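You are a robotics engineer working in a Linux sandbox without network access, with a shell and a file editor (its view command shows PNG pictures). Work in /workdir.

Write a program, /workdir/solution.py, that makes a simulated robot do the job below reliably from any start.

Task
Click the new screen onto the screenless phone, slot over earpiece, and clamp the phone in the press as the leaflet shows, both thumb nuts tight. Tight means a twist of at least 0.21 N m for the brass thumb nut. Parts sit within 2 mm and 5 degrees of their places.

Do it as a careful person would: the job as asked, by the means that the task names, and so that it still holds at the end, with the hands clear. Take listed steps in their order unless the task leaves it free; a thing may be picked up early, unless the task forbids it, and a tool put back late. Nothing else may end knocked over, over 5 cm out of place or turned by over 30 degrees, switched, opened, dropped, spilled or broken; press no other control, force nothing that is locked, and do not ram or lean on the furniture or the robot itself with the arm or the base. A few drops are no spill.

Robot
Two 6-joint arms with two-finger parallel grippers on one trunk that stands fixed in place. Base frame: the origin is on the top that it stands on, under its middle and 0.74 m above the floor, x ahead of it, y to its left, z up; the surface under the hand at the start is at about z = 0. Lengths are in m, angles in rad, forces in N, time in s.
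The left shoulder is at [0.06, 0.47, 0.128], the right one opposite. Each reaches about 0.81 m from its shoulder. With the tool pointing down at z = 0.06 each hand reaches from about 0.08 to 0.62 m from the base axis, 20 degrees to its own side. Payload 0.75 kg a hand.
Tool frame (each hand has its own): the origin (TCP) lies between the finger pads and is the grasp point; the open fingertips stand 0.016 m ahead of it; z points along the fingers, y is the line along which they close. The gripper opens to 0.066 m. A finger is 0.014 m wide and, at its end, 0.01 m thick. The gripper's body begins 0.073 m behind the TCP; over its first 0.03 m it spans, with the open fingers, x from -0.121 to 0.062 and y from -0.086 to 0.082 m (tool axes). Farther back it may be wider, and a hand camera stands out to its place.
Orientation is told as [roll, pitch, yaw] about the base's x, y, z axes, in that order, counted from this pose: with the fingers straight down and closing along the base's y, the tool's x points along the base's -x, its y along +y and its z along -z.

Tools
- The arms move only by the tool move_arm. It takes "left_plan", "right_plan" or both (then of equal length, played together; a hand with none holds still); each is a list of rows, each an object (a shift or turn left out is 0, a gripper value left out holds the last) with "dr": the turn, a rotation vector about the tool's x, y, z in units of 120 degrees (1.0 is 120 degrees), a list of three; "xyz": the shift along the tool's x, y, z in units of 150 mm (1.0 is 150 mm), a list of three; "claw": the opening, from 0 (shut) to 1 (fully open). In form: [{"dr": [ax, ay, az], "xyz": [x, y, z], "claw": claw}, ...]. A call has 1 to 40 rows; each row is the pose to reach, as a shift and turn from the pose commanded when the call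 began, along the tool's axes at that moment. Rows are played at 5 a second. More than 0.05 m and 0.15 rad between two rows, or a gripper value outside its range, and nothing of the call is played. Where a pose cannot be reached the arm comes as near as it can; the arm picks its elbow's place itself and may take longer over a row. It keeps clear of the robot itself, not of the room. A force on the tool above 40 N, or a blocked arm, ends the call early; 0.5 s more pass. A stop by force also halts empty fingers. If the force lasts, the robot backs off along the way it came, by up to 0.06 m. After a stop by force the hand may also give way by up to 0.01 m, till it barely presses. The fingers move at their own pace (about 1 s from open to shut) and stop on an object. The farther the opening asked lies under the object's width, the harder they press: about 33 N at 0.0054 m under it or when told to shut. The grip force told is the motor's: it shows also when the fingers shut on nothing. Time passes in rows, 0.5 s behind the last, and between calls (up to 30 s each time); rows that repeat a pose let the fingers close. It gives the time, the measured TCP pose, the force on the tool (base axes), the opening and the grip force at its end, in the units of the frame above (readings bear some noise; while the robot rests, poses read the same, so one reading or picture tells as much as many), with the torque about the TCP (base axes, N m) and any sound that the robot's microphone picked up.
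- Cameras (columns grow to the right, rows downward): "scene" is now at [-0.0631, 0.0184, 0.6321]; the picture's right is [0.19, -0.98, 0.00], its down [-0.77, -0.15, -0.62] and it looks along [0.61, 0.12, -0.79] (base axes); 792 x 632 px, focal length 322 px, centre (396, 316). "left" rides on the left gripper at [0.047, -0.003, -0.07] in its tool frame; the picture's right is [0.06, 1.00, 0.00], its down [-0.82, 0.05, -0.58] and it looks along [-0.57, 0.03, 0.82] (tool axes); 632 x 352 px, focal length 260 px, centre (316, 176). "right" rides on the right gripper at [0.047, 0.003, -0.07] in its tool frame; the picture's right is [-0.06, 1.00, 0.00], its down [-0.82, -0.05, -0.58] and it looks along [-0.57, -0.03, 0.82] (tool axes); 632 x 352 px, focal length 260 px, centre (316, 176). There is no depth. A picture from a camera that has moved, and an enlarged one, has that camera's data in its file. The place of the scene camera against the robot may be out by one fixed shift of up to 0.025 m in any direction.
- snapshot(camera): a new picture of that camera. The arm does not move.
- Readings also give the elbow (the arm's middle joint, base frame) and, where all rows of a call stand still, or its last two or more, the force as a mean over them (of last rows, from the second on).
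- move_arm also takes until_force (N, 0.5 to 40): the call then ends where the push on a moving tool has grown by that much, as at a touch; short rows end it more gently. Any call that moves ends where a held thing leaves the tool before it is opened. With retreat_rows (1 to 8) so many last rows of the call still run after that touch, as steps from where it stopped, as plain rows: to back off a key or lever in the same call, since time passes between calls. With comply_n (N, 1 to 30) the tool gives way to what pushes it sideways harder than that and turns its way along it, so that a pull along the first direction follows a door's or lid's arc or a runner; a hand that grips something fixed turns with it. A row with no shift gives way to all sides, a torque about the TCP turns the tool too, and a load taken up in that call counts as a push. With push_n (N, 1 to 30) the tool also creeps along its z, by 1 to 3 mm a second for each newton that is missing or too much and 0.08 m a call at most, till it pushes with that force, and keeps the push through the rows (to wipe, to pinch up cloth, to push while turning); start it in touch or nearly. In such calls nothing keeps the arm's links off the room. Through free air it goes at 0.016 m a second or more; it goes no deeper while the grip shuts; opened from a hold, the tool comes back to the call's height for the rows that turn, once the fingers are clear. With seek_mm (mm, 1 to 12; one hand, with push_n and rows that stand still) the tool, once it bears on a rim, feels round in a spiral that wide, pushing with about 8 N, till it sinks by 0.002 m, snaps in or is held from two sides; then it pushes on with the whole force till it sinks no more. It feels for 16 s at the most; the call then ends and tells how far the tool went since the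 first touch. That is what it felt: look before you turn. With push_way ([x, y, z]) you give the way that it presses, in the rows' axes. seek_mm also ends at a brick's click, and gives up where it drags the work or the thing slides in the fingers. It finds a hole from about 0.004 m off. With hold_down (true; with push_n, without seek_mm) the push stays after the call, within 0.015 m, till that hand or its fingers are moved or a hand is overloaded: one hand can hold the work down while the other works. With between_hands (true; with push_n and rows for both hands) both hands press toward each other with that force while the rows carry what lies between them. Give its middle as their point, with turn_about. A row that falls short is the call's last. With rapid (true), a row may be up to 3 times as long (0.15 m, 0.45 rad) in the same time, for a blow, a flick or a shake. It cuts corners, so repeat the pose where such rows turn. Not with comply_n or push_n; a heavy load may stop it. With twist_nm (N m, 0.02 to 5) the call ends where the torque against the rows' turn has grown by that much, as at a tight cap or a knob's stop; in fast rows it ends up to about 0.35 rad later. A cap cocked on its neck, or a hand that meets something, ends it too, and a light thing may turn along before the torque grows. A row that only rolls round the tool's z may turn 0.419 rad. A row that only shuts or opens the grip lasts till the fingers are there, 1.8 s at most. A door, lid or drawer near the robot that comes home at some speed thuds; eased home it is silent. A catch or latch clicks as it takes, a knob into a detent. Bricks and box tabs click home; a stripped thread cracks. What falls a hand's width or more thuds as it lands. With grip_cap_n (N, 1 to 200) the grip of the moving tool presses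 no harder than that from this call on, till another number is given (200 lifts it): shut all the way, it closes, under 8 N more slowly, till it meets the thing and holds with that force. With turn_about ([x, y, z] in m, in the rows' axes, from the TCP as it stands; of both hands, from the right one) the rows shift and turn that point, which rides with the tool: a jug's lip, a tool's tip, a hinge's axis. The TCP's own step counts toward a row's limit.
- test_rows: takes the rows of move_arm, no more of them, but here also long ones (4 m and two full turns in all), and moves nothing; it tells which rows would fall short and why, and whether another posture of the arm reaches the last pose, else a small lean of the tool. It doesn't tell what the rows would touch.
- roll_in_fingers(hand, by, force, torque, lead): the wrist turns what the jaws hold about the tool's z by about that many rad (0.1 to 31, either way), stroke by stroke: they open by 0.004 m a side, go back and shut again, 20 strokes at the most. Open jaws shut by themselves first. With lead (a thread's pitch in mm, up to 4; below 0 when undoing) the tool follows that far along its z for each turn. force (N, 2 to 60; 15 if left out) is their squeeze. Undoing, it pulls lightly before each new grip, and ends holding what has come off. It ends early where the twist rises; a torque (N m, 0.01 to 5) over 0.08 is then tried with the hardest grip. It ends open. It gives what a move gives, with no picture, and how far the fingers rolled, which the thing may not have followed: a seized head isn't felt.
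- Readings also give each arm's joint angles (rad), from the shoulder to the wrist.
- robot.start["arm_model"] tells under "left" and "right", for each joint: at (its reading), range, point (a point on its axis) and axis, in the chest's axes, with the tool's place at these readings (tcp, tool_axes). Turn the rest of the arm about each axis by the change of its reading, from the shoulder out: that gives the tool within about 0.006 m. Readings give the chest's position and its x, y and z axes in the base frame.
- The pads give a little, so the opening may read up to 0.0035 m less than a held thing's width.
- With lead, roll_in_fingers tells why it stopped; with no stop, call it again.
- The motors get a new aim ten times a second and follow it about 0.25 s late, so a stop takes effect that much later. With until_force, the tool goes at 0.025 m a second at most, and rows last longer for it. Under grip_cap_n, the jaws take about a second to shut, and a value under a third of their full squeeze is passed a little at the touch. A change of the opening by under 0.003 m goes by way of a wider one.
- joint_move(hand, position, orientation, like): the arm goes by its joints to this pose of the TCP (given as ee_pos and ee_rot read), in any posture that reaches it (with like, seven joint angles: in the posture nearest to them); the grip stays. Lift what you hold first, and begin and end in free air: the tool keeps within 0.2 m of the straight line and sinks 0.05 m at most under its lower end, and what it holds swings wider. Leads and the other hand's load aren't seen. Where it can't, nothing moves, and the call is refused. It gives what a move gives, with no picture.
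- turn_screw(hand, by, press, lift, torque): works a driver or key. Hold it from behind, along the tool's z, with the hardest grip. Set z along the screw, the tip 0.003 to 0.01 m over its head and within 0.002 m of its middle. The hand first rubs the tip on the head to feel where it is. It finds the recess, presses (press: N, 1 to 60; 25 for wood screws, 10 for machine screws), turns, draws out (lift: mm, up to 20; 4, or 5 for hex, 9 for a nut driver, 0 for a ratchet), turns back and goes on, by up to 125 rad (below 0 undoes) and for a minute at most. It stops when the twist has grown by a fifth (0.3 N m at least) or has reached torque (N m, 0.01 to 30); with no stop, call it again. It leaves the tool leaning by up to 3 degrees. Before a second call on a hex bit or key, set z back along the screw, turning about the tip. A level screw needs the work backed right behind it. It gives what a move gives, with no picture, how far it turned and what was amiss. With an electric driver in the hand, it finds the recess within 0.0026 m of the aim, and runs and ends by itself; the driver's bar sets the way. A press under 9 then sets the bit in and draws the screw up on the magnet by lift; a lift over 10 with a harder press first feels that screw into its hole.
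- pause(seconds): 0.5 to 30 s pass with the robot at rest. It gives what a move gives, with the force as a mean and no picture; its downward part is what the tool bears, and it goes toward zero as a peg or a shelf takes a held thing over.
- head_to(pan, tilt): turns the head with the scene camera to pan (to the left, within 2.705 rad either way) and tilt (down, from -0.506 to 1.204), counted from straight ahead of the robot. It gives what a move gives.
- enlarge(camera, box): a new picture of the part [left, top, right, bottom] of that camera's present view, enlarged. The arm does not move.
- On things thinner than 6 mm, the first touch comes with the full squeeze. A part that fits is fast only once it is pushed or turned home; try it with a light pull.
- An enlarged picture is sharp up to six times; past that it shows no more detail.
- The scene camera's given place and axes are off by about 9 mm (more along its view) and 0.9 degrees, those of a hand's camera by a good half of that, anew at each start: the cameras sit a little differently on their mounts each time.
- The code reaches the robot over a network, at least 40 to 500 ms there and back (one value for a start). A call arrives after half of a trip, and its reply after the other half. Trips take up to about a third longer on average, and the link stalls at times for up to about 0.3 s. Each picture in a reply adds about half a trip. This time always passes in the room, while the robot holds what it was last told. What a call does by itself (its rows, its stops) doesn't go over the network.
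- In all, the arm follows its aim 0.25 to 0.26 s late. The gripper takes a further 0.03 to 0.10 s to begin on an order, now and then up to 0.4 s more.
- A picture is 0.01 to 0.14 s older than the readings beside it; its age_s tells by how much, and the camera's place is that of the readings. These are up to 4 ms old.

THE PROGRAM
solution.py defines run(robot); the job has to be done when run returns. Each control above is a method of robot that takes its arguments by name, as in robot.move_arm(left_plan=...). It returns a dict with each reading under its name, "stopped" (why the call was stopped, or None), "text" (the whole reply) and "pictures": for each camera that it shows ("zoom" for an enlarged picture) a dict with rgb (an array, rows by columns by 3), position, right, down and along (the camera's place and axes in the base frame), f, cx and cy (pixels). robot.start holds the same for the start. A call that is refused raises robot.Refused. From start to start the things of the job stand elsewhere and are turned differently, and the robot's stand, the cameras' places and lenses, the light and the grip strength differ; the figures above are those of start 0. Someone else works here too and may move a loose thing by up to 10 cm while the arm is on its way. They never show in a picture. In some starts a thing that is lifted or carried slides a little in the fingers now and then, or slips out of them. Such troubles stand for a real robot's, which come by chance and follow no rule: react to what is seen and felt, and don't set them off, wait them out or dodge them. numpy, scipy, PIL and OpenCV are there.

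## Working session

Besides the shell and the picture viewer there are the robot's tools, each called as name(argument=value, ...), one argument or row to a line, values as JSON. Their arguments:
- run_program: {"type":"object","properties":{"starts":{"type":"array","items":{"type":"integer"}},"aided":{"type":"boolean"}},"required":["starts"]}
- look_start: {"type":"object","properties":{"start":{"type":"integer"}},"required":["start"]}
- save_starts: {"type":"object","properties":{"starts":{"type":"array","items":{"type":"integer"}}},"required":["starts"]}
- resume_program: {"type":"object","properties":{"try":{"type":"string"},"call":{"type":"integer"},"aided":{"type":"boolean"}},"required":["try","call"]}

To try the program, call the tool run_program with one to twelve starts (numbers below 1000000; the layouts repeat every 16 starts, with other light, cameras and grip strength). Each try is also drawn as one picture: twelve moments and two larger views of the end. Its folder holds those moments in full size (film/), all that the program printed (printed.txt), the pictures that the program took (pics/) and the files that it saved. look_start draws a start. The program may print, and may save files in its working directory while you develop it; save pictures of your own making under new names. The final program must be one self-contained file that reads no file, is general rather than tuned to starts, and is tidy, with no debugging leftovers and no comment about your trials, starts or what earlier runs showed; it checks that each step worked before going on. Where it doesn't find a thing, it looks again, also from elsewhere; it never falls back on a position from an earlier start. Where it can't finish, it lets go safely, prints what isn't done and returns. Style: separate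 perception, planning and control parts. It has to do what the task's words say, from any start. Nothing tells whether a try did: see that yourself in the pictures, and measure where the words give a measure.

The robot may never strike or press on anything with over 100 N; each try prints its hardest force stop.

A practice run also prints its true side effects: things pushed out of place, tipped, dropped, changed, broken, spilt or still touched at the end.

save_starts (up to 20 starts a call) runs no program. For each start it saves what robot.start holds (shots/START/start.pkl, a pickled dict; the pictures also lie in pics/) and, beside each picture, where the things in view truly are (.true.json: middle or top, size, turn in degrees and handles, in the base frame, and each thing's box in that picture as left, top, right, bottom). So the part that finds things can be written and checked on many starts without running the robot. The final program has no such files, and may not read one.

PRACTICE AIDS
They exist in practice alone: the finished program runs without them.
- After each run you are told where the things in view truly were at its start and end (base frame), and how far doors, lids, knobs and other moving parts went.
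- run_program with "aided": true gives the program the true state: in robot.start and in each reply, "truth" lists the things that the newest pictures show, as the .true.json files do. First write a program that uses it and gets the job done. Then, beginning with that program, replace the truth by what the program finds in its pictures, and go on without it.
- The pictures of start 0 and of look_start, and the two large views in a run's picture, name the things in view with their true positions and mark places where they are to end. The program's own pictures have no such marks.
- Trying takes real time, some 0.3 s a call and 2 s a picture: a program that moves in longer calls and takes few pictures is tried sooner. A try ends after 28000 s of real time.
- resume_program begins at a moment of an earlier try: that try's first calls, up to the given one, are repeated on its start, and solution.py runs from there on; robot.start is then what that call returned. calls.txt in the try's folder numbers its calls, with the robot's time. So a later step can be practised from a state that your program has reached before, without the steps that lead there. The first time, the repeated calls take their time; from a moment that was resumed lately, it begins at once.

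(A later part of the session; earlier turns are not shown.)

```bash
cd /workdir; cat src/e_control.py src/f_plan.py
```

```text
# =============================================================================
# Control
# =============================================================================

DOWN = np.diag([-1.0, 1.0, -1.0, 1.0])
JOINTS = [0, 1, 3, 4, 5, 6]
WAIST, SHOULDER, ROLL = 0, 1, 5
TRAVEL_HEIGHT = 0.115


class Chain:
    """The kinematics of one arm."""

    def __init__(self, start, side):
        model, chest = start['arm_model'][side], np.array(start['chest position'])
        self.at = np.array(model['at'])[JOINTS]
        self.limits = np.array(model['range'])[JOINTS]
        self.points = np.array(model['point'])[JOINTS] + chest
        self.axes = np.array(model['axis'])[JOINTS]
        self.axes /= np.linalg.norm(self.axes, axis=1, keepdims=True)
        self.home = pose(model['tcp'] + chest, Rotation.from_matrix(np.array(model['tool_axes']).T).as_rotvec())
        self.shoulder = self.points[SHOULDER]
        self.wrist = apply(inv(self.home), self.points[4])

    def forward(self, q):
        """The tool's pose and its Jacobian, in the tool's axes."""
        T, points, axes = np.eye(4), [], []
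        for point, axis, angle in zip(self.points, self.axes, q - self.at):
            points.append(apply(T, point))
            axes.append(T[:3, :3] @ axis)
            turn = pose(turn=axis * angle)
            turn[:3, 3] = point - turn[:3, :3] @ point
            T = T @ turn
        T, axes = T @ self.home, np.array(axes)
        return T, np.vstack([(np.cross(axes, T[:3, 3] - points) @ T[:3, :3]).T, (axes @ T[:3, :3]).T])

    def pose(self, q):
        return self.forward(q)[0]

    def inverse(self, T, q=None):
        q = self.guess(T) if q is None else q.copy()
        for _ in range(30):
            now, J = self.forward(q)
            miss = between(now, T)
            if norm(miss) < 1e-6:
                break
            step = np.linalg.solve(J.T @ J + 1e-5 * np.eye(6), J.T @ miss)
            q += step * min(1, 0.4 / np.abs(step).max())
        return q

    def guess(self, T):
        """The start posture, with the waist and the roll turned toward a pose."""
        (x0, y0), (x1, y1) = (self.points[4] - self.shoulder)[:2], (apply(T, self.wrist) - self.shoulder)[:2]
        swing = wrap(np.arctan2(y1, x1) - np.arctan2(y0, x0))
        q = self.at.copy()
        q[WAIST] += swing * np.sign(self.axes[WAIST, 2])
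        q[ROLL] = wrap(q[ROLL] + (yaw_of(T) - yaw_of(self.home) - swing) * np.sign(self.axes[ROLL, 2]))
        return q

    def stretch(self, T):
        """The distance from the shoulder to the wrist with the tool at a pose."""
        return norm(apply(T, self.wrist) - self.shoulder)

    def radius(self, q):
        return norm((self.pose(q)[:3, 3] - self.shoulder)[:2])


class HandError:
    """Learns how the true hand differs from its reading: by joint offsets, a shift, and a local rest."""

    OFFSETS = np.array([0.012, 0.012, 0.012, 0.025, 0.025, 0.04])
    LOCAL, OLD, NEW = spread(2, 2, 0.7, 0.7), spread(1.5, 1.5, 0.6, 0.6), spread(0.02, 0.02, 0.01, 0.01)

    def __init__(self, chain):
        self.chain = chain
        self.places, self.errors, self.weights = [], [], None

    def describe(self, q):
        T, J = self.chain.forward(q)
        return q, np.c_[J * self.OFFSETS, np.vstack([T[:3, :3].T * 5 * MM, np.zeros((3, 3))])]

    def covariance(self, a, b):
        return a[1] @ b[1].T + np.exp(-(norm(a[0] - b[0]) / 0.5) ** 2) * np.diag(self.LOCAL ** 2)

    def learn(self, q, error):
        older = [k for k, place in enumerate(self.places) if norm(place[0] - q) > 0.06][-25:]
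        self.places = [self.places[k] for k in older] + [self.describe(q)]
        self.errors = [self.errors[k] for k in older] + [error]
        K = np.block([[self.covariance(a, b) for b in self.places] for a in self.places])
        noise = np.concatenate([self.OLD] * len(older) + [self.NEW])
        self.weights = np.linalg.solve(K + np.diag(noise ** 2), np.concatenate(self.errors))

    def at(self, q):
        if not self.places:
            return np.zeros(6)
        here = self.describe(q)
        return np.hstack([self.covariance(here, place) for place in self.places]) @ self.weights


class Arm:
    """Moves one soft arm so that its true hand comes to the pose asked for.

    The joints sag, stick and then jump. Each aim therefore leads its joint by
    the friction, and fine moves are repeated until the readings are right.
    """

    JUMP = 0.002

    def __init__(self, robot, side, sounds):
        self.robot, self.side, self.sounds = robot, side, sounds
        self.chain = Chain(robot.start, side)
        self.error = HandError(self.chain)
        self.hand = Body('hand', gripper_shape())
        self.blades = [Body('blade', blade_shape(k), parent=self.hand) for k in (-1, 1)]
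        self.bulk = [self.hand] + self.blades
        self.q = np.array(robot.start[side + '_joint angles'])[JOINTS]
        self.reply = None
        self.read(robot.start)
        self.aim, self.bias, self.load = self.q.copy(), np.zeros(6), 0.0
        self.camera = Body('camera', parent=self.hand)
        self.camera.put(camera_pose(robot.start['pictures'][side]))
        self.mount = self.camera.local
        self.finger_views = []
        self.calibrate_camera(View(robot.start['pictures'][side], self.camera))
        self.parked = False

    # ----- readings -----

    def read(self, reply):
        if reply is not self.reply:
            self.sounds += re.findall('[a-z]+', reply.get('heard') or '')
        self.reply = reply
        turn = Rotation.from_euler('xyz', reply[self.side + '_ee_rot']).as_rotvec()
        self.q = self.chain.inverse(pose(reply[self.side + '_ee_pos'], turn) @ DOWN,
                                    np.array(reply[self.side + '_joint angles'])[JOINTS])
        self.gap = reply[self.side + '_finger_gap']
        self.hand.local = self.true_pose(self.q)
        for k, blade in zip((-1, 1), self.blades):
            blade.local = pose((0, k * self.gap / 2, 0))

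    def true_pose(self, q):
        return moved(self.chain.pose(q), self.error.at(q))

    def joints_for(self, T, near=None):
        q = self.chain.inverse(T, near)
        for _ in range(3):
            q = self.chain.inverse(T @ inv(moved(np.eye(4), self.error.at(q))), q)
        return q

    def learn(self):
        """Take the hand's present, measured pose as true."""
        self.error.learn(self.q, between(self.chain.pose(self.q), self.hand.world))

    def picture(self):
        return View(self.robot.snapshot(camera=self.side)['pictures'][self.side], self.camera)

    def calibrate_camera(self, view):
        """Find how the camera sits on the hand, from the fingers that it sees."""
        fingers = [Body('finger', finger_shape(k), blade.local, self.hand) for k, blade in zip((-1, 1), self.blades)]
        self.finger_views += [(view, finger) for finger in fingers]
        self.camera.local = self.mount
        Fit(self.finger_views, {self.camera: spread(4.5, 5, 0.35, 0.35)}, []).search((4, 2, 1)).refine()

    # ----- moves -----

    def sag(self, q):
        T = self.chain.pose(q)
        outward = (T[:3, 3] - self.chain.shoulder)[:2]
        lean = T[:2, 2] @ outward / norm(outward)
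        shoulder = (42 + 6.5 * self.load) * norm(outward) - 2.5
        return np.array([0, shoulder, 8.5 + 0.8 * self.load, 0, 8 * lean, 0]) * 1e-3 + self.bias

    def friction(self, q):
        return np.array([2.3, 3.5 + 23 * self.chain.radius(q), 7.5, 3.5, 4, 4]) * 1e-3

    def play(self, aims, claw=None, **options):
        """Send joint aims as rows. A stop is a trouble unless the options ask for one."""
        self.parked = False
        for k in range(0, len(aims), 40):
            origin, rows = self.chain.pose(self.aim), []
            for aim in aims[k:k + 40]:
                step = between(origin, self.chain.pose(aim))
                rows.append({'xyz': (step[:3] / 0.15).tolist(), 'dr': (step[3:] / (120 * DEG)).tolist()})
            if claw is not None:
                rows[0]['claw'] = claw
            self.read(self.robot.move_arm(**{self.side + '_plan': rows}, **options))
            self.aim = aim
            if 'out of reach' in self.reply['text']:
                self.aim = self.q - self.sag(self.q)
                raise Trouble('the %s arm does not reach' % self.side)
            if self.reply['stopped']:
                self.aim = self.q.copy()
                if not options:
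                    raise Trouble('the %s arm was %s' % (self.side, self.reply['stopped']))
                return

    def spaced(self, aims, stride):
        """The aims with others between them, so that no row is too long."""
        out, last = [], self.aim
        for aim in aims:
            step = between(self.chain.pose(last), self.chain.pose(aim))
            count = int(max(norm(step[:3]) / stride, norm(step[3:]) / 0.12, np.abs(aim - last).max() / 0.12)) + 1
            out += [last + (aim - last) * (k + 1) / count for k in range(count)]
            last = aim
        return out

    def follow(self, way, stride, claw=None, rest=True, **options):
        """Go along joint readings. At the end the aim lets the joints rest, unless they are to push on."""
        aims, anchor, sense = [], self.q, np.zeros(6)
        for q in way:
            moves = np.abs(q - anchor) > 0.0012
            sense, anchor = np.where(moves, np.sign(q - anchor), sense), np.where(moves, q, anchor)
            aims.append(q - self.sag(q) + sense * self.friction(q))
        last = way[-1] - self.sag(way[-1]) if rest else aims[-1]
        self.play(self.spaced(aims, stride) + [aims[-1], last], claw, **options)

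    def line(self, start, target, stride):
        """Joint readings along the straight way from a posture to a pose."""
        origin, way = self.true_pose(start), [start]
        step = between(origin, target)
        count = int(max(norm(step[:3]) / stride, norm(step[3:]) / 0.1)) + 1
        for k in range(count):
            way.append(self.joints_for(moved(origin, step * (k + 1) / count), way[-1]))
        return way[1:]

    def go(self, *targets, stride=14 * MM, **options):
        """Go straight to each pose in turn."""
        way = [self.q]
        for target in targets:
            way += self.line(way[-1], target, stride)
        self.follow(way[1:], 30 * MM, **options)

    def travel(self, target, claw=None):
        """Up, across above everything and clear of the mast, and down to a pose."""
        here = self.hand.world
        rise = self.line(self.q, raised(here, max(TRAVEL_HEIGHT - here[2, 3], 0)), 10 * MM)
        top = self.joints_for(raised(target, max(TRAVEL_HEIGHT - target[2, 3], 0)))
        way = list(rise)
        for goal in (self.clear_of_mast(rise[-1]), self.clear_of_mast(top), top):
            start = way[-1]
            count = int(np.abs(goal - start).max() / 0.02)
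            way += [self.kept_high(start + (goal - start) * (k + 1) / count) for k in range(count)]
        way += [top] + self.line(top, target, 20 * MM)
        self.follow(self.thinned(way), 40 * MM, claw)

    def thinned(self, way):
        """The way with as few rows as a calm pace allows."""
        out = [way[0]]
        for q, after in zip(way[1:], way[2:]):
            step = between(self.chain.pose(out[-1]), self.chain.pose(after))
            if norm(step[:3]) > 32 * MM or norm(step[3:]) > 0.115:
                out.append(q)
        return out + [way[-1]]

    def clear_of_mast(self, q):
        q = q.copy()
        while norm(self.chain.pose(q)[:2, 3]) < 0.21:
            q[WAIST] -= 0.02
        return q

    def kept_high(self, q):
        lack = max(TRAVEL_HEIGHT - self.true_pose(q)[2, 3], 0)
        return q - np.eye(6)[SHOULDER] * lack / self.chain.radius(q)

    def park(self):
        """Go out of the way, to where the arm hides nothing."""
        if self.parked:
            return
        place = pose((0.3, self.chain.shoulder[1], 0.22)) @ DOWN
        if self.hand.world[2, 3] < 0.2:
            self.travel(place)
        self.read(self.robot.joint_move(hand=self.side, position=place[:3, 3].tolist(), orientation=[0, 0, 0]))
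        self.aim, self.parked = self.chain.inverse(place, self.q), True

    def nudge(self, miss):
        """Lessen miss(q), a vector in m, with the joints that promise most for their jumps."""
        now = miss(self.q)
        J = np.array([miss(self.q + 1e-3 * unit) - now for unit in np.eye(6)]).T / 1e-3
        options = []
        for chosen in list(product((False, True), repeat=6))[1:]:
            step, part = np.zeros(6), J[:, chosen]
            step[list(chosen)] = -np.linalg.solve(part.T @ part + 4e-4 * np.eye(sum(chosen)), part.T @ now)
            if np.all(np.abs(step[list(chosen)]) > 0.0013):
                options.append((norm(now + J @ step) ** 2 + norm(part * self.JUMP) ** 2, step))
        if options:
            step = min(options, key=lambda option: option[0])[1]
            goal = self.q + step
            self.follow([goal], 30 * MM)
            self.bias += 0.2 * (step != 0) * np.clip(self.q - goal, -0.005, 0.005)

    def settle(self, miss, good, tries):
        """Nudge until good(miss) holds."""
        for _ in range(tries):
            if good(miss(self.q)):
                return True
            self.nudge(miss)
        return good(miss(self.q))

    def by_shoulder(self, q, height):
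        """The posture that lies higher by the shoulder's turn alone."""
        return q - np.eye(6)[SHOULDER] * height / self.chain.radius(q)

    def sink(self, depth, **options):
        """Go down by the shoulder alone, while the other joints stick where they are."""
        self.follow([self.by_shoulder(self.q, -depth * k) for k in (0.3, 0.65, 1)], 30 * MM, **options)

    def roll(self, angle, pace=0.4, **options):
        """Turn the hand about its own axis, clockwise from above. Gives the angle that it turned."""
        before, count = self.q[ROLL], int(abs(angle) / pace) + 1
        self.play([self.aim - np.eye(6)[ROLL] * angle * (k + 1) / count for k in range(count)], **options)
        return before - self.q[ROLL]

    def grip(self, gap):
        """Open to a gap, or shut with 0."""
        self.play([self.aim], claw=min(gap / FULL_GAP, 1.0))


# =============================================================================
# Planning
# =============================================================================

Move = namedtuple('Move', 'cost arm source grasp goal')

# Of each part: how high the fingertips stand over its underside when they hold it,
# how high its underside lies in the press, and its weight (N).
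Handling = namedtuple('Handling', 'bite seat weight')
HANDLING = {'mould': Handling(2.5 * MM, 14 * MM, 1.0), 'phone': Handling(1.5 * MM, 22 * MM, 0.8),
            'screen': Handling(-1.3 * MM, 28.5 * MM, 0.2), 'pad': Handling(2.5 * MM, 29.5 * MM, 1.1),
            'plate': Handling(3 * MM, 37.5 * MM, 3.0), 'nut': Handling(6 * MM, 55.3 * MM, 0.7)}
PLATE_TOP = 47.5 * MM
LONGEST_STRETCH = 0.59


def opening_for(part):
    return min(part.shape.width + 14 * MM, FULL_GAP)


def grasp_pose(part, yaw, lean, along, bite=None):
    """The tool's pose in a part's axes. A nut is held on the wrist's own axis."""
    bite = HANDLING[part.name].bite if bite is None else bite
    turn = flat(0, 0, 0, yaw) @ DOWN @ pose(turn=(0, lean, 0))
    middle = apply(turn, FINGER_TIP * (part.shape.symmetry > 0, 1, 1))
    lowest = apply(turn, FINGER_TIP + np.array([[-4.8 * MM, 0, 0], [4.8 * MM, 0, 0]]))[:, 2].min()
    return shifted(turn, (along - middle[0], -middle[1], bite - lowest))


def alike(part, T):
    """All poses in which a part lies just as it does at T."""
    return [T @ flat(0, 0, 0, yaw) for yaw in np.arange(0, 2 * np.pi - 0.01, part.shape.symmetry or 15 * DEG)]


def cloud(shape, spacing=7 * MM):
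    """Points all over a shape's solids."""
    points = []
    for corners in shape.corners:
        for k, a in enumerate(corners):
            points += [np.linspace(a, b, int(norm(a - b) / spacing) + 2) for b in corners[:k]]
    return np.unique((np.vstack(points) / (3 * MM)).round(), axis=0) * 3 * MM


def distance_to(body, points):
    local = apply(inv(body.world), points)
    return min((local @ planes[:, :3].T + planes[:, 3]).max(axis=1).min() for planes in body.shape.solids)


class Planner:
    """Chooses the arm and the grasp that take a part from where it is to where it belongs."""

    LEANS = np.array([0, 5, -5, 10, -10, 15, -15, 20, -20, 25, -25, 30, -30]) * DEG

    def __init__(self, bench, arms):
        self.bench, self.arms = bench, arms
        robot = Shape()
        robot.drum(0, 0, 0, 800, 30)
        robot.drum(0, 0, 0, 25, 60)
        for arm in arms:
            robot.drum(*arm.chain.shoulder[:2] / MM, 0, 160, 75)
        self.robot = Body('robot', robot)
        self.body_points = cloud(gripper_shape())
        self.blade_points = [cloud(blade_shape(k), 4 * MM) for k in (-1, 1)]

    def reach_cost(self, arm, T):
        stretch = arm.chain.stretch(raised(T, max(TRAVEL_HEIGHT - T[2, 3], 0)))
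        roll = abs(arm.chain.guess(T)[ROLL])
        if stretch > LONGEST_STRETCH or roll > 2.8:
            return np.inf
        near_leaflet = apply(T, self.body_points[::20])[:, 0].max() - 0.5
        return 80 * max(stretch - 0.56, 0) + 0.3 * roll + 30 * max(near_leaflet, 0)

    @staticmethod
    def joints_allow(arm, T):
        for target in (T, raised(T, max(TRAVEL_HEIGHT - T[2, 3], 0))):
            q = arm.chain.inverse(target)
            inside = np.all((q > arm.chain.limits[:, 0] + 0.08) & (q < arm.chain.limits[:, 1] - 0.08))
            if not inside or norm(between(arm.chain.pose(q), target)) > 1e-4:
                return False
        return True

    def crowding(self, part, points):
        """The cost of points that come near the other things."""
        middle = points.mean(axis=0)[:2]
        others = [body for body in self.bench.known if body is not part and norm(body.world[:2, 3] - middle) < 0.35]
        return max(5 - min(distance_to(body, points) for body in others + [self.robot]) / MM, 0) ** 2 / 5

    def open_gripper(self, part):
        gap = opening_for(part)
        return np.vstack([self.body_points] + [p + (0, k * gap / 2, 0) for k, p in zip((-1, 1), self.blade_points)])

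    def moves(self, part, goals, arms):
        """The possible moves, the cheapest first, as far as reach can tell."""
        found = []
        alongs = {'phone': [0, 15, -15, 30, -30], 'screen': [0, 15, -15, 30, -30], 'nut': [0]}.get(part.name, [0, 12, -12])
        bite = max(HANDLING[part.name].bite, 0.0) if part.world[2, 3] < RIB_TOP / 2 else None
        sources = alike(part, part.world)
        yaws = (0, np.pi) if part.shape.symmetry > np.pi else (0,)
        for arm, yaw, lean, along in product(arms, yaws, self.LEANS, alongs):
            grasp = grasp_pose(part, yaw, lean, along * MM, bite)
            starts = sorted((self.reach_cost(arm, T @ grasp), k) for k, T in enumerate(sources))[:8]
            if starts[0][0] < np.inf:
                ends = sorted((self.reach_cost(arm, T @ grasp), k) for k, T in enumerate(goals))[:2]
                awkward = 0.08 * abs(lean) / DEG + 0.06 * abs(along)
                found += [Move(awkward + a + b, arm, sources[k], grasp, goals[j]) for a, k in starts for b, j in ends]
        return sorted((move for move in found if move.cost < np.inf), key=lambda move: move.cost)

    def best(self, part, goals, arms=None, avoid=()):
        """The best move that the joints allow and that leaves room round the gripper, or None."""
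        best = None
        for move in self.moves(part, goals, arms or self.arms)[:120]:
            if best is not None and move.cost >= best.cost:
                break
            start, end = move.source @ move.grasp, move.goal @ move.grasp
            if self.joints_allow(move.arm, start) and self.joints_allow(move.arm, end):
                cost = move.cost + self.crowding(part, apply(start, self.open_gripper(part)))
                cost += self.crowding(part, apply(end, self.body_points))
                cost += 1.5 * sum(norm(between(start, tried) * (1, 1, 1, 0.05, 0.05, 0.05)) < 6 * MM for tried in avoid)
                if best is None or cost < best.cost:
                    best = move._replace(cost=cost)
        return best

    def relay(self, part, goals):
        """A move to a bare spot of the table that lies nearer to both arms, or None."""
        spots = [flat(x, y, 0, yaw) for x in np.arange(0.12, 0.25, 0.02) for y in np.arange(-0.2, 0.21, 0.04)
                 for yaw in ((np.pi / 2, np.pi / 3, 2 * np.pi / 3) if part.shape.symmetry else (0,))]
        spots.sort(key=lambda T: norm(T[:2, 3] - (0.16, 0.3 * goals[0][1, 3])))
        for spot in [T for T in spots if self.bench.is_bare(T, part.shape)][:4]:
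            move = self.best(part, alike(part, spot))
            if move is not None:
                return move
        return None

    def touch(self, part, along=0.0):
        """The arm and the tool's pose with which shut fingers press on a part's top."""
        options = []
        for arm, yaw, lean in product(self.arms, np.arange(0, 360, 30) * DEG, self.LEANS):
            T = part.world @ pose((along, 0, 0)) @ grasp_pose(part, yaw, lean, 0, part.shape.top)
            options.append((self.reach_cost(arm, T) + 0.08 * abs(lean) / DEG + 0.3 * abs(np.sin(yaw)), arm, T))
        options = sorted(options, key=lambda option: option[0])[:12]
        options = [(cost + self.crowding(part, apply(T, self.body_points)), arm, T) for cost, arm, T in options]
        return min(options, key=lambda option: option[0])[1:]

    def turner(self, nut):
        """The arm that reaches a nut best with an upright hand, and that hand's pose in mid-stroke."""
        T = flat(*nut.world[:3, 3], 0) @ grasp_pose(nut, 0, 0, 0)
        arm = min(self.arms, key=lambda arm: arm.chain.stretch(T))
        return arm, T @ pose(turn=(0, 0, arm.chain.guess(T)[ROLL]))
```

```bash
cd /workdir; cat src/g_job.py; cat dev/debug.py; cat dev/exp9.py
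```

```text
def level_over(body, height):
    """A level pose over a body, at a height above the table."""
    return flat(*body.world[:2, 3], height, yaw_of(body.world))


def demand(condition, complaint):
    if not condition:
        raise Trouble(complaint)


class Handler:
    """Picks parts up and puts them down, with one arm at a time."""

    ATTEMPTS = 7

    def __init__(self, arms, bench, planner):
        self.arms, self.bench, self.planner = arms, bench, planner

    def make_room_for(self, arm):
        for other in self.arms:
            if other is not arm:
                other.park()

    @staticmethod
    def lookouts(arm):
        """Poses from which a hand's camera sees the arm's side of the bench."""
        side = np.sign(arm.chain.shoulder[1])
        for x, y, yaw in [(0.3, 0.22, -60), (0.3, 0.3, 0), (0.26, 0.42, 40), (0.24, 0.28, -120), (0.2, 0.22, -170)]:
            yield flat(x, side * y, 0.2, side * yaw * DEG) @ DOWN

    def locate(self, part):
        """Find a part anew: with the arms out of the way, and failing that from elsewhere."""
        bench = self.bench
        self.make_room_for(None)
        bench.new_overview()
        if bench.find(part, on_press=True):
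            return
        for arm in self.arms:
            self.make_room_for(arm)
            for place in self.lookouts(arm):
                arm.travel(place, claw=1.0)
                bench.new_overview()
                if bench.find(part) or bench.find(part, arm.picture(), on_press=True):
                    return
        raise Trouble('the %s is not to be seen' % part.name)

    # ----- picking up -----

    def pick(self, part, move):
        arm, bench = move.arm, self.bench
        part.local = move.source
        self.make_room_for(arm)
        over = part.shape.top - HANDLING[part.name].bite + 7 * MM
        along = 0.3 if part.shape.symmetry else 1.0

        def target(height):
            return part.world @ raised(move.grasp, height)

        def bring_to(height, sideways, upward):
            def miss(q):
                T = inv(part.world) @ arm.true_pose(q)
                shift = apply(T, FINGER_TIP) - apply(raised(move.grasp, height), FINGER_TIP)
                return np.r_[shift * (along, 1, sideways / upward), 0.04 * between(move.grasp, T)[3:]]
            arm.settle(miss, lambda m: np.abs(m).max() < sideways, 5)

        arm.travel(raised(target(0), 60 * MM), claw=opening_for(part) / FULL_GAP)
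        demand(bench.sight_part(arm, part, wide=True), 'the %s is not where it was' % part.name)
        arm.go(target(over))
        demand(bench.sight_part(arm, part, wide=False), 'the %s is not where it was' % part.name)
        bring_to(over, 1.3 * MM, 4 * MM)
        arm.go(target(0), stride=5 * MM)
        bring_to(0, 1.3 * MM, 1 * MM)
        arm.grip(0)
        demand(self.holds(arm, part), 'the fingers missed the %s' % part.name)
        part.attach(arm.hand)
        arm.load = HANDLING[part.name].weight

    @staticmethod
    def holds(arm, part):
        return -5 * MM < arm.gap - part.shape.width < 2 * MM

    # ----- putting down -----

    def look_at_held(self, arm, part, wide=False):
        demand(self.holds(arm, part), 'the %s slipped' % part.name)
        demand(self.bench.sight_stack(arm, part, wide), 'the %s is not to be seen in the hand' % part.name)

    def line_up(self, arm, part, entry, height, tolerance=0.6 * MM):
        """Hold the part a little above its entry, so that sinking by the shoulder brings it there."""
        ends = np.array([[-0.42, 0, 0], [0.42, 0, 0]]) * part.shape.length * (part.shape.symmetry > 0)

        def miss(q):
            held = arm.true_pose(q) @ part.local
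            above = held[2, 3] - entry()[2, 3]
            off = apply(arm.true_pose(arm.by_shoulder(q, -above)) @ part.local, ends) - apply(entry(), ends)
            return np.r_[off[:, :2].ravel(), 0.3 * (above - height), 0.03 * held[:2, 2]]

        def within(limit):
            return lambda m: max(norm(m[:2]), norm(m[2:4]), *np.abs(m[4:])) < limit

        for _ in range(4):
            arm.settle(miss, within(tolerance), 7)
            self.look_at_held(arm, part)
            if within(1.25 * tolerance)(miss(arm.q)):
                return
        demand(within(2 * tolerance)(miss(arm.q)), 'the %s does not line up' % part.name)

    def enter(self, arm, part, seat, entry_height):
        """Bring a held part to the press and start it into its place. The first look is from beside."""
        def entry():
            return raised(seat(), entry_height)

        clear = max(STUD_TOP + 8 * MM - entry()[2, 3], 0)
        arm.travel(shifted(entry(), (45 * MM, 0, clear + 7 * MM)) @ inv(part.local))
        self.look_at_held(arm, part, wide=True)
        arm.go(raised(entry(), clear) @ inv(part.local), raised(entry(), 4 * MM) @ inv(part.local))
        for _ in range(3):
            self.line_up(arm, part, entry, 3.5 * MM)
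            arm.sink(min(part.world[2, 3] - seat()[2, 3] + 0.5 * MM, 11 * MM))
            if entry_height < 3 * MM:
                return
            self.look_at_held(arm, part)
            ends = apply(part.world, [[-0.42 * part.shape.length, 0, 0], [0.42 * part.shape.length, 0, 0]])
            if ends[:, 2].max() < entry()[2, 3] - 2 * MM:
                return
            arm.go(raised(entry(), 4 * MM) @ inv(part.local))
            self.look_at_held(arm, part)
        raise Trouble('the %s does not go in' % part.name)

    def slide_down(self, arm, part, seat):
        """Lower a part along the studs. Where it binds, set it straight and go on."""
        def miss(q):
            off = between(seat(), arm.true_pose(q) @ part.local)
            return np.r_[off[:2], 0.05 * off[3:]]

        for attempt in range(4):
            if part.world[2, 3] < seat()[2, 3] + 2.5 * MM:
                return
            if attempt:
                arm.follow([arm.q], 30 * MM)
                self.look_at_held(arm, part)
                arm.settle(miss, lambda m: np.abs(m).max() < 0.6 * MM, 3)
            arm.go(raised(seat(), -0.5 * MM) @ inv(part.local), stride=6 * MM)

    @staticmethod
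    def let_go(arm, part):
        part.attach(None)
        arm.grip(arm.gap + 7 * MM)
        arm.load = 0.0
        arm.go(raised(arm.hand.world, 35 * MM))

    def set_down(self, arm, part, place):
        """Lay a held part on the bench."""
        arm.travel(raised(place, 15 * MM) @ inv(part.local))
        arm.go(raised(place, -3 * MM) @ inv(part.local), stride=4 * MM)
        self.let_go(arm, part)

    def back_out(self, part, move):
        """After a trouble: put the part back if it is still held, and leave the hand empty."""
        arm = move.arm
        try:
            if part.rides_on(arm.hand) and arm.gap > 10 * MM:
                self.set_down(arm, part, move.source)
        except Trouble as trouble:
            print('While putting the %s back: %s' % (part.name, trouble))
        arm.load = 0.0
        arm.grip(opening_for(part))
        self.bench.forget(part)

    # ----- whole moves -----

    @staticmethod
    def sits(part, seat):
        off = min((between(T, part.world) for T in alike(part, seat)), key=lambda off: abs(off[5]))
        level = norm(off[3:5]) < (2 if part.shape.symmetry else 8) * DEG
        return level and norm(off[:2]) < 1.6 * MM and abs(off[2]) < 2 * MM and (abs(off[5]) < 3 * DEG or not part.shape.symmetry)

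    def install(self, part, seat, entry_height):
        """Bring a part to its seat. After a trouble, begin again from wherever it has got to."""
        bench, tried = self.bench, []
        for _ in range(self.ATTEMPTS):
            if part not in bench.known:
                self.locate(part)
            move = self.planner.best(part, alike(part, seat()), avoid=tried)
            direct = move is not None
            move = move or self.planner.relay(part, [seat()])
            demand(move is not None, 'the %s is out of reach' % part.name)
            tried.append(move.source @ move.grasp)
            try:
                self.pick(part, move)
                if not direct:
                    self.set_down(move.arm, part, move.goal)
                    bench.forget(part)
                elif self.place(move.arm, part, seat, inv(seat()) @ move.goal, entry_height):
                    bench.stack.append(part)
                    return
            except Trouble as trouble:
                print('Trying again: %s.' % trouble)
                self.back_out(part, move)
        raise Trouble('the %s does not come to its place' % part.name)

    def place(self, arm, part, seat, turn, entry_height):
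        """Put a held part in the press. Tells whether it sits."""
        self.enter(arm, part, lambda: seat() @ turn, entry_height)
        if entry_height > 10 * MM:
            self.slide_down(arm, part, lambda: seat() @ turn)
        self.let_go(arm, part)
        part.local = raised(part.local, max(seat()[2, 3] - part.world[2, 3], -3 * MM))
        demand(self.bench.sight_stack(arm, part, wide=False), 'the %s is not to be seen in the press' % part.name)
        return self.sits(part, seat())


class Job:
    """The steps of the leaflet."""

    def __init__(self, robot):
        self.robot, self.sounds = robot, []
        self.arms = [Arm(robot, side, self.sounds) for side in ('left', 'right')]
        self.bench = Bench(robot, self.arms)
        self.planner = Planner(self.bench, self.arms)
        self.handler = Handler(self.arms, self.bench, self.planner)

    def get_ready(self):
        bench = self.bench
        for arm in self.arms:
            arm.park()
        bench.survey()
        arm = self.arms[0]
        x, y = bench.press.world[:2, 3]
        arm.travel(flat(x, y + 0.13, 0.16, -np.pi / 2) @ DOWN)
        if not bench.align_with_arm(arm):
            raise Trouble('the hand camera does not find the press')

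    def hang_on_studs(self, part):
        height = HANDLING[part.name].seat
        self.handler.install(part, lambda: level_over(self.bench.press, height), STUD_TOP - height)

    def fit_mould(self):
        self.hang_on_studs(self.bench.mould)

    def fit_phone(self):
        mould = self.bench.mould
        turn = flat(0, 0, 0, 0 if np.sin(yaw_of(mould.world)) < 0 else np.pi)
        self.handler.install(self.bench.phone, lambda: level_over(mould, HANDLING['phone'].seat) @ turn, 4 * MM)

    def lay_screen(self):
        self.handler.install(self.bench.screen, lambda: level_over(self.bench.phone, HANDLING['screen'].seat + 1 * MM), 0.5 * MM)

    @property
    def clicked(self):
        return [sound for sound in self.sounds if sound in ('snap', 'pop')][-1:] == ['snap']

    def click_screen(self):
        screen = self.bench.screen
        arm, T = self.planner.touch(screen)
        self.handler.make_room_for(arm)
        arm.travel(raised(T, 12 * MM), claw=0.0) if norm(between(arm.hand.world, T)[3:]) > 0.1 else arm.go(raised(T, 12 * MM), claw=0.0)
        arm.grip(0)
        self.bench.sight_stack(arm, screen, wide=True)
        arm.go(raised(T, 3 * MM))
        arm.sink(9 * MM, rest=False)
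        arm.go(raised(T, 30 * MM))
        demand(self.clicked, 'no click')

    def fit_pad(self):
        self.hang_on_studs(self.bench.pad)

    def fit_plate(self):
        self.hang_on_studs(self.bench.plate)

    # ----- the nuts -----

    def on_stud(self, k, height):
        return level_over(self.bench.press, height) @ pose((k * STUD_X, 0, 0))

    def pair_nuts(self):
        """Each nut with the stud that it is brought to most easily."""
        for nut in self.bench.nuts:
            if nut not in self.bench.known:
                self.handler.locate(nut)

        def cost(nut, k):
            move = self.planner.best(nut, alike(nut, self.on_stud(k, HANDLING['nut'].seat)))
            return 20 if move is None else move.cost

        return min((list(zip(self.bench.nuts, sides)) for sides in ((1, -1), (-1, 1))),
                   key=lambda pairs: sum(cost(*pair) for pair in pairs))

    def measure_nut(self, arm, nut):
        k = np.sign(apply(inv(self.bench.press.world), nut.world[:3, 3])[0])
        nut.local = self.on_stud(k, nut.world[2, 3])
        demand(self.bench.sight_nut(arm, nut), 'a nut is not on its stud')

    def centre_on(self, arm, nut):
        """Set the wrist's own axis on the nut's."""
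        def miss(q):
            T = arm.true_pose(q)
            return np.r_[(apply(T, (0, 0, 13 * MM)) - apply(nut.world, (0, 0, 8.8 * MM))) * (1, 1, 0.4), 0.04 * T[:2, 2]]

        arm.settle(miss, lambda m: np.abs(m).max() < 0.6 * MM, 6)

    def go_to_nut(self, nut):
        arm, T = self.planner.turner(nut)
        self.handler.make_room_for(arm)
        arm.travel(raised(T, 20 * MM), claw=40 * MM / FULL_GAP)
        self.measure_nut(arm, nut)
        arm.go(self.planner.turner(nut)[1], stride=6 * MM)
        self.centre_on(arm, nut)
        return arm

    def stroke(self, arm, nut, angle):
        """Turn a nut by one stroke of the wrist, and end with open fingers."""
        arm.roll(arm.aim[ROLL] - angle / 2)
        arm.grip(0)
        turned = arm.roll(angle, twist_nm=0.15)
        arm.grip(37 * MM)
        nut.local = raised(nut.local, -turned * THREAD_LEAD)

    def run_down(self, nut, gap):
        arm = self.go_to_nut(nut)
        for _ in range(12):
            rest = (nut.world[2, 3] - PLATE_TOP - gap) / THREAD_LEAD
            if rest < 0.5:
                return arm
            rest = min(rest - 3 if rest > 6 else rest, 14)
            count = int(np.ceil(rest / 4.7))
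            for _ in range(count):
                self.stroke(arm, nut, rest / count)
            arm.roll(arm.aim[ROLL])
            self.measure_nut(arm, nut)
            self.centre_on(arm, nut)
        raise Trouble('a nut does not run down')

    def fit_nuts(self):
        for nut, k in self.pair_nuts():
            self.handler.install(nut, lambda: self.on_stud(k, HANDLING['nut'].seat), STUD_TOP - HANDLING['nut'].seat)
            self.run_down(nut, 0.3 * MM)

    def steps(self):
        return [('look at the bench', self.get_ready), ('put the mould on the studs', self.fit_mould),
                ('lay the phone in the mould', self.fit_phone), ('lay the screen on the phone', self.lay_screen),
                ('click the screen on', self.click_screen), ('lay the pad on', self.fit_pad),
                ('lay the plate on', self.fit_plate), ('put the nuts on', self.fit_nuts)]


def run(robot):
    job = Job(robot)
    for name, step in job.steps():
        step()


# ---- development only ----
import pickle as _pickle, time as _time, os as _os, traceback as _tb, sys as _sys
np.set_printoptions(precision=2, suppress=True, linewidth=200)
_n = {'calls': 0, 'pic': 0, 't0': _time.time()}
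_log = []
def _say(*a):
    print('[%3d %4.0fs]' % (_n['calls'], _time.time() - _n['t0']), *a, flush=True)
def _p(T):
    r = Rotation.from_matrix(T[:3, :3]).as_euler('xyz', degrees=True)
    return '(%.1f %.1f %.1f | %.1f %.1f %.1f)' % (*(T[:3, 3] * 1e3), *r)
def _d(v):
    return '(%.2f %.2f %.2f | %.2f %.2f %.2f)' % (*(v[:3] * 1e3), *(v[3:] / DEG))
class _Robot:
    def __init__(s, r): s._r = r; s.start = r.start; s.Refused = r.Refused
    def __getattr__(s, k):
        if k.startswith('_'): raise AttributeError(k)
        f = getattr(s._r, k)
        def g(**kw):
            out = f(**kw); _n['calls'] += 1
            t = out.get('text', '')
            extra = [l for l in t.split('\n') if not l.startswith(('clock', 'left_', 'right_', 'chest', 'head pan', 'left joints allow', 'right joints allow', 'stops so far'))]
            if out.get('stopped') or (k not in ('snapshot', 'enlarge') and any(extra)): _say('   ', k, 'stopped:', out.get('stopped'), extra)
            return out
        return g
def _draw(fit, tag):
    views = []
    for v, _ in fit.pairs:
        if v not in views: views.append(v)
    ims = []
    for v in views:
        im = cv2.resize(np.clip(v.rgb[:, :, ::-1], 0, 255).astype(np.uint8), None, fx=1.5, fy=1.5, interpolation=cv2.INTER_CUBIC)
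        for s in fit.sights:
            if s.view is v:
                good = (s.trust > 0) & (np.abs(s.misses()) < np.maximum(0.9, 0.35 * s.per_mm))
                for p, g in zip(s.pixels, good):
                    q = (p + 0.5) * 1.5 - 0.5
                    cv2.circle(im, (int(q[0] * 16), int(q[1] * 16)), 16, (255, 255, 0) if g else (255, 0, 255), -1, cv2.LINE_AA, 4)
        ims.append(im)
    w = max(i.shape[1] for i in ims)
    cv2.imwrite('fit_%03d_%s.jpg' % (_n['calls'], tag), np.vstack([np.pad(i, ((0, 0), (0, w - i.shape[1]), (0, 0))) for i in ims]), [1, 88])
_last = {}
def _wrap(cls, name, after=None, before=None):
    f = getattr(cls, name)
    def g(self, *a, **k):
        b = before(self, *a, **k) if before else None
        out = f(self, *a, **k)
        if after: after(self, out, b, *a, **k)
        return out
    setattr(cls, name, g)
_wrap(Fit, 'refine', lambda s, o, b, *a, **k: _last.update(fit=s))
def _agree(fit):
    return ' '.join('%s%s:%.2f/%d' % ('c.' if s.view.camera.parent else 'f.', s.body.name, s.agreement(), len(s.edges)) for s in fit.sights if len(s.edges) >= 8)
def _sight_before(s, arm, *a, **k):
    part = a[0] if a else None
    return arm.hand.world.copy(), (part.local.copy() if part else None)
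def _sight_after(tag):
    def f(s, out, b, arm, *a, **k):
        fit = _last['fit']; _draw(fit, tag); part = a[0] if a else None
        _say(tag, part.name if part else '', out, k, 'hand moved', _d(between(b[0], arm.hand.world)), 'err', _d(arm.error.at(arm.q)))
        _say('      ', _agree(fit))
        if tag == 'nut': _say('       nut in press', _p(inv(s.press.world) @ part.world), 'moved', _d(between(b[1], part.local)))
        if tag == 'stack':
            _say('       part moved', _d(between(b[1], part.local)), 'in press', _p(inv(s.press.world) @ part.world), 'in hand', _p(DOWN @ inv(arm.hand.world) @ part.world))
            far = [v for v, _ in fit.pairs if v.camera is s.scene]; close = [v for v, _ in fit.pairs if v.camera is not s.scene]
            if far and out and False:
                T0 = part.world.copy(); f2 = Fit([(far[0], part)] + [(far[0], x) for x in s.stack if x is not part], {part: spread(20, 20, 5, 5 if part.shape.symmetry else .01), s.scene: spread(5, 5, 1, 1)}, s.blockers()).refine((1, .8, .5, .5))
                _say('       scene-only shift (base)', (part.world - T0)[:3, 3] * 1e3, 'rot', between(T0, part.world)[3:] / DEG); f2.undo()
        if tag == 'part':
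            _say('       tip in part', apply(inv(part.world) @ arm.hand.world, FINGER_TIP) * 1e3)
    return f
_wrap(Bench, 'sight_part', _sight_after('part'), _sight_before)
_wrap(Bench, 'sight_stack', _sight_after('stack'), _sight_before)
_wrap(Bench, 'sight_nut', _sight_after('nut'), _sight_before)
_wrap(Bench, 'align_with_arm', _sight_after('align'), _sight_before)
_wrap(Bench, 'find', lambda s, o, b, part, *a, **k: (_draw(_last['fit'], 'find') if o is not None else 0, _say('find', part.name, o is not None, _p(part.world), _agree(_last['fit']))))
_wrap(Bench, 'survey', lambda s, o, b: [_say('  ', x.name, _p(x.world)) for x in s.known])
def _played(s, out, b, aims, claw=None, **k):
    _log.append((s.side, _n['calls'], _sys._getframe(2).f_code.co_name, np.array(aims), s.q.copy(), s.bias.copy(), s.reply[s.side + '_force']))
    _say('   ', s.side[0], '/'.join(_sys._getframe(i).f_code.co_name for i in (2, 3, 4) if _sys._getframe(i).f_code.co_name not in ('g', 'follow')), len(aims), 'rows; at', _p(s.hand.world @ DOWN), 'lag', np.round((s.q - s.aim - s.sag(s.q)) * 1e3, 1), 'F', s.reply[s.side + '_force'], 'Tz', s.reply[s.side + '_torque'][2], 'gap %.1f' % (s.gap * 1e3))
_wrap(Arm, 'play', _played)
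_wrap(Planner, 'best', lambda s, o, b, part, *a, **k: _say('plan', part.name, None if o is None else (round(o.cost, 2), o.arm.side, 'grasp', _p(o.grasp @ DOWN), 'goal', _p(o.goal))))
def _save(job, k):
    robots = [(o, o.robot) for o in [job, job.bench] + job.arms]
    for o, _ in robots: o.robot = None
    keep = job.bench.overview._maps; job.bench.overview._maps = {}
    for a in job.arms:
        a.reply = {x: y for x, y in a.reply.items() if x != 'pictures'}
        for v, _ in a.finger_views: v._maps = {}
    class P(_pickle.Pickler):
        def reducer_override(s, o):
            if isinstance(o, type) and o.__name__ in globals() and globals()[o.__name__] is o and o.__module__ == Job.__module__: return eval, (o.__name__,)
            return NotImplemented
    with open('state_%d.pkl' % k, 'wb') as f: P(f).dump(job)
    for o, r in robots: o.robot = r
    _say('=== saved state', k, 'at call', _n['calls'])
def _load(path, robot):
    class U(_pickle.Unpickler):
        def find_class(s, m, n):
            if n == 'eval': return lambda x: globals()[x]
            return super().find_class(m, n)
    job = U(open(path, 'rb')).load()
    for o in [job, job.bench] + job.arms: o.robot = robot
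    return job
def run(robot):
    robot = _Robot(robot); first = 0
    if RESUME:
        job = _load('/workdir/runs/%s/state_%d.pkl' % RESUME[:2], robot); first = RESUME[1]; _n['calls'] = RESUME[2]
        job.planner = Planner(job.bench, job.arms)
        if not hasattr(job, 'sounds'):
            job.sounds = ['snap']
            for a in job.arms: a.sounds = job.sounds; a.load = 0.0; a.hand.shape = gripper_shape()
            for n in job.bench.nuts: n.shape = nut_shape()
        job.handler = Handler(job.arms, job.bench, job.planner)
    else:
        job = Job(robot)
        for a in job.arms: _say(a.side, 'mount', _d(between(a.mount, a.camera.local)))
    try:
        if 'experiment' in globals(): first = experiment(job)
        if first is None: return
        for k, (name, step) in enumerate(job.steps()):
            if k < first or k > LAST: continue
            _say('=== step', k, name); step(); _save(job, k + 1)
    except Exception:
        print(_tb.format_exc())
    finally:
        _pickle.dump(_log, open('log.pkl', 'wb'))
def tr(job,arm,all=True):
    r=job.robot.snapshot(camera=arm.side)
    print('      ',[(t['name'][:9],t['yaw'],t['tilt'],t['foot_top_z']) for t in r.get('truth',[]) if t['centre'][1]>-0.1 and t['centre'][1]<0.2 and t['centre'][0]<0.5 and (all or 'nut' in t['name'])])
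def small(job,arm,nut,n,step,limit):
    arm.roll(arm.aim[ROLL]-n*step/2); arm.grip(0)
    for k in range(n):
        arm.roll(step,0.1); tz=arm.reply[arm.side+'_torque'][2]
        _say('SMALL',arm.side,k,'roll %.3f lag %.3f'%(arm.q[ROLL],arm.q[ROLL]-arm.aim[ROLL]),'torque',tz,'heard',arm.reply.get('heard'))
        if tz>limit: break
    arm.roll(arm.aim[ROLL]-arm.q[ROLL]); arm.grip(38*MM); arm.roll(arm.aim[ROLL]); job.measure_nut(arm,nut); tr(job,arm)
def experiment(job):
    b=job.bench; robot=job.robot
    A=max(b.nuts,key=lambda n:n.world[2,3]); B=min(b.nuts,key=lambda n:n.world[2,3]); arm=job.arms[0]
    arm.read(robot.move_arm(left_plan=[{'xyz':[0,0,-0.1]},{'xyz':[0,0,-0.2]}]))
    up=pose((0.3,0.2,0.21))@DOWN
    arm.read(robot.joint_move(hand='left',position=up[:3,3].tolist(),orientation=[0,0,0])); arm.aim=arm.chain.inverse(up,arm.q); arm.parked=False
    A.local=job.on_stud(1,47.8*MM); b.stack.append(A)
    job.handler.install(B,lambda:job.on_stud(-1,HANDLING['nut'].seat),STUD_TOP-HANDLING['nut'].seat)
    tr(job,job.arms[1])
    arm=job.run_down(B,0.3*MM); tr(job,arm)
    _save(job,9)
    small(job,arm,B,10,0.15,0.2)
    _save(job,10)
```

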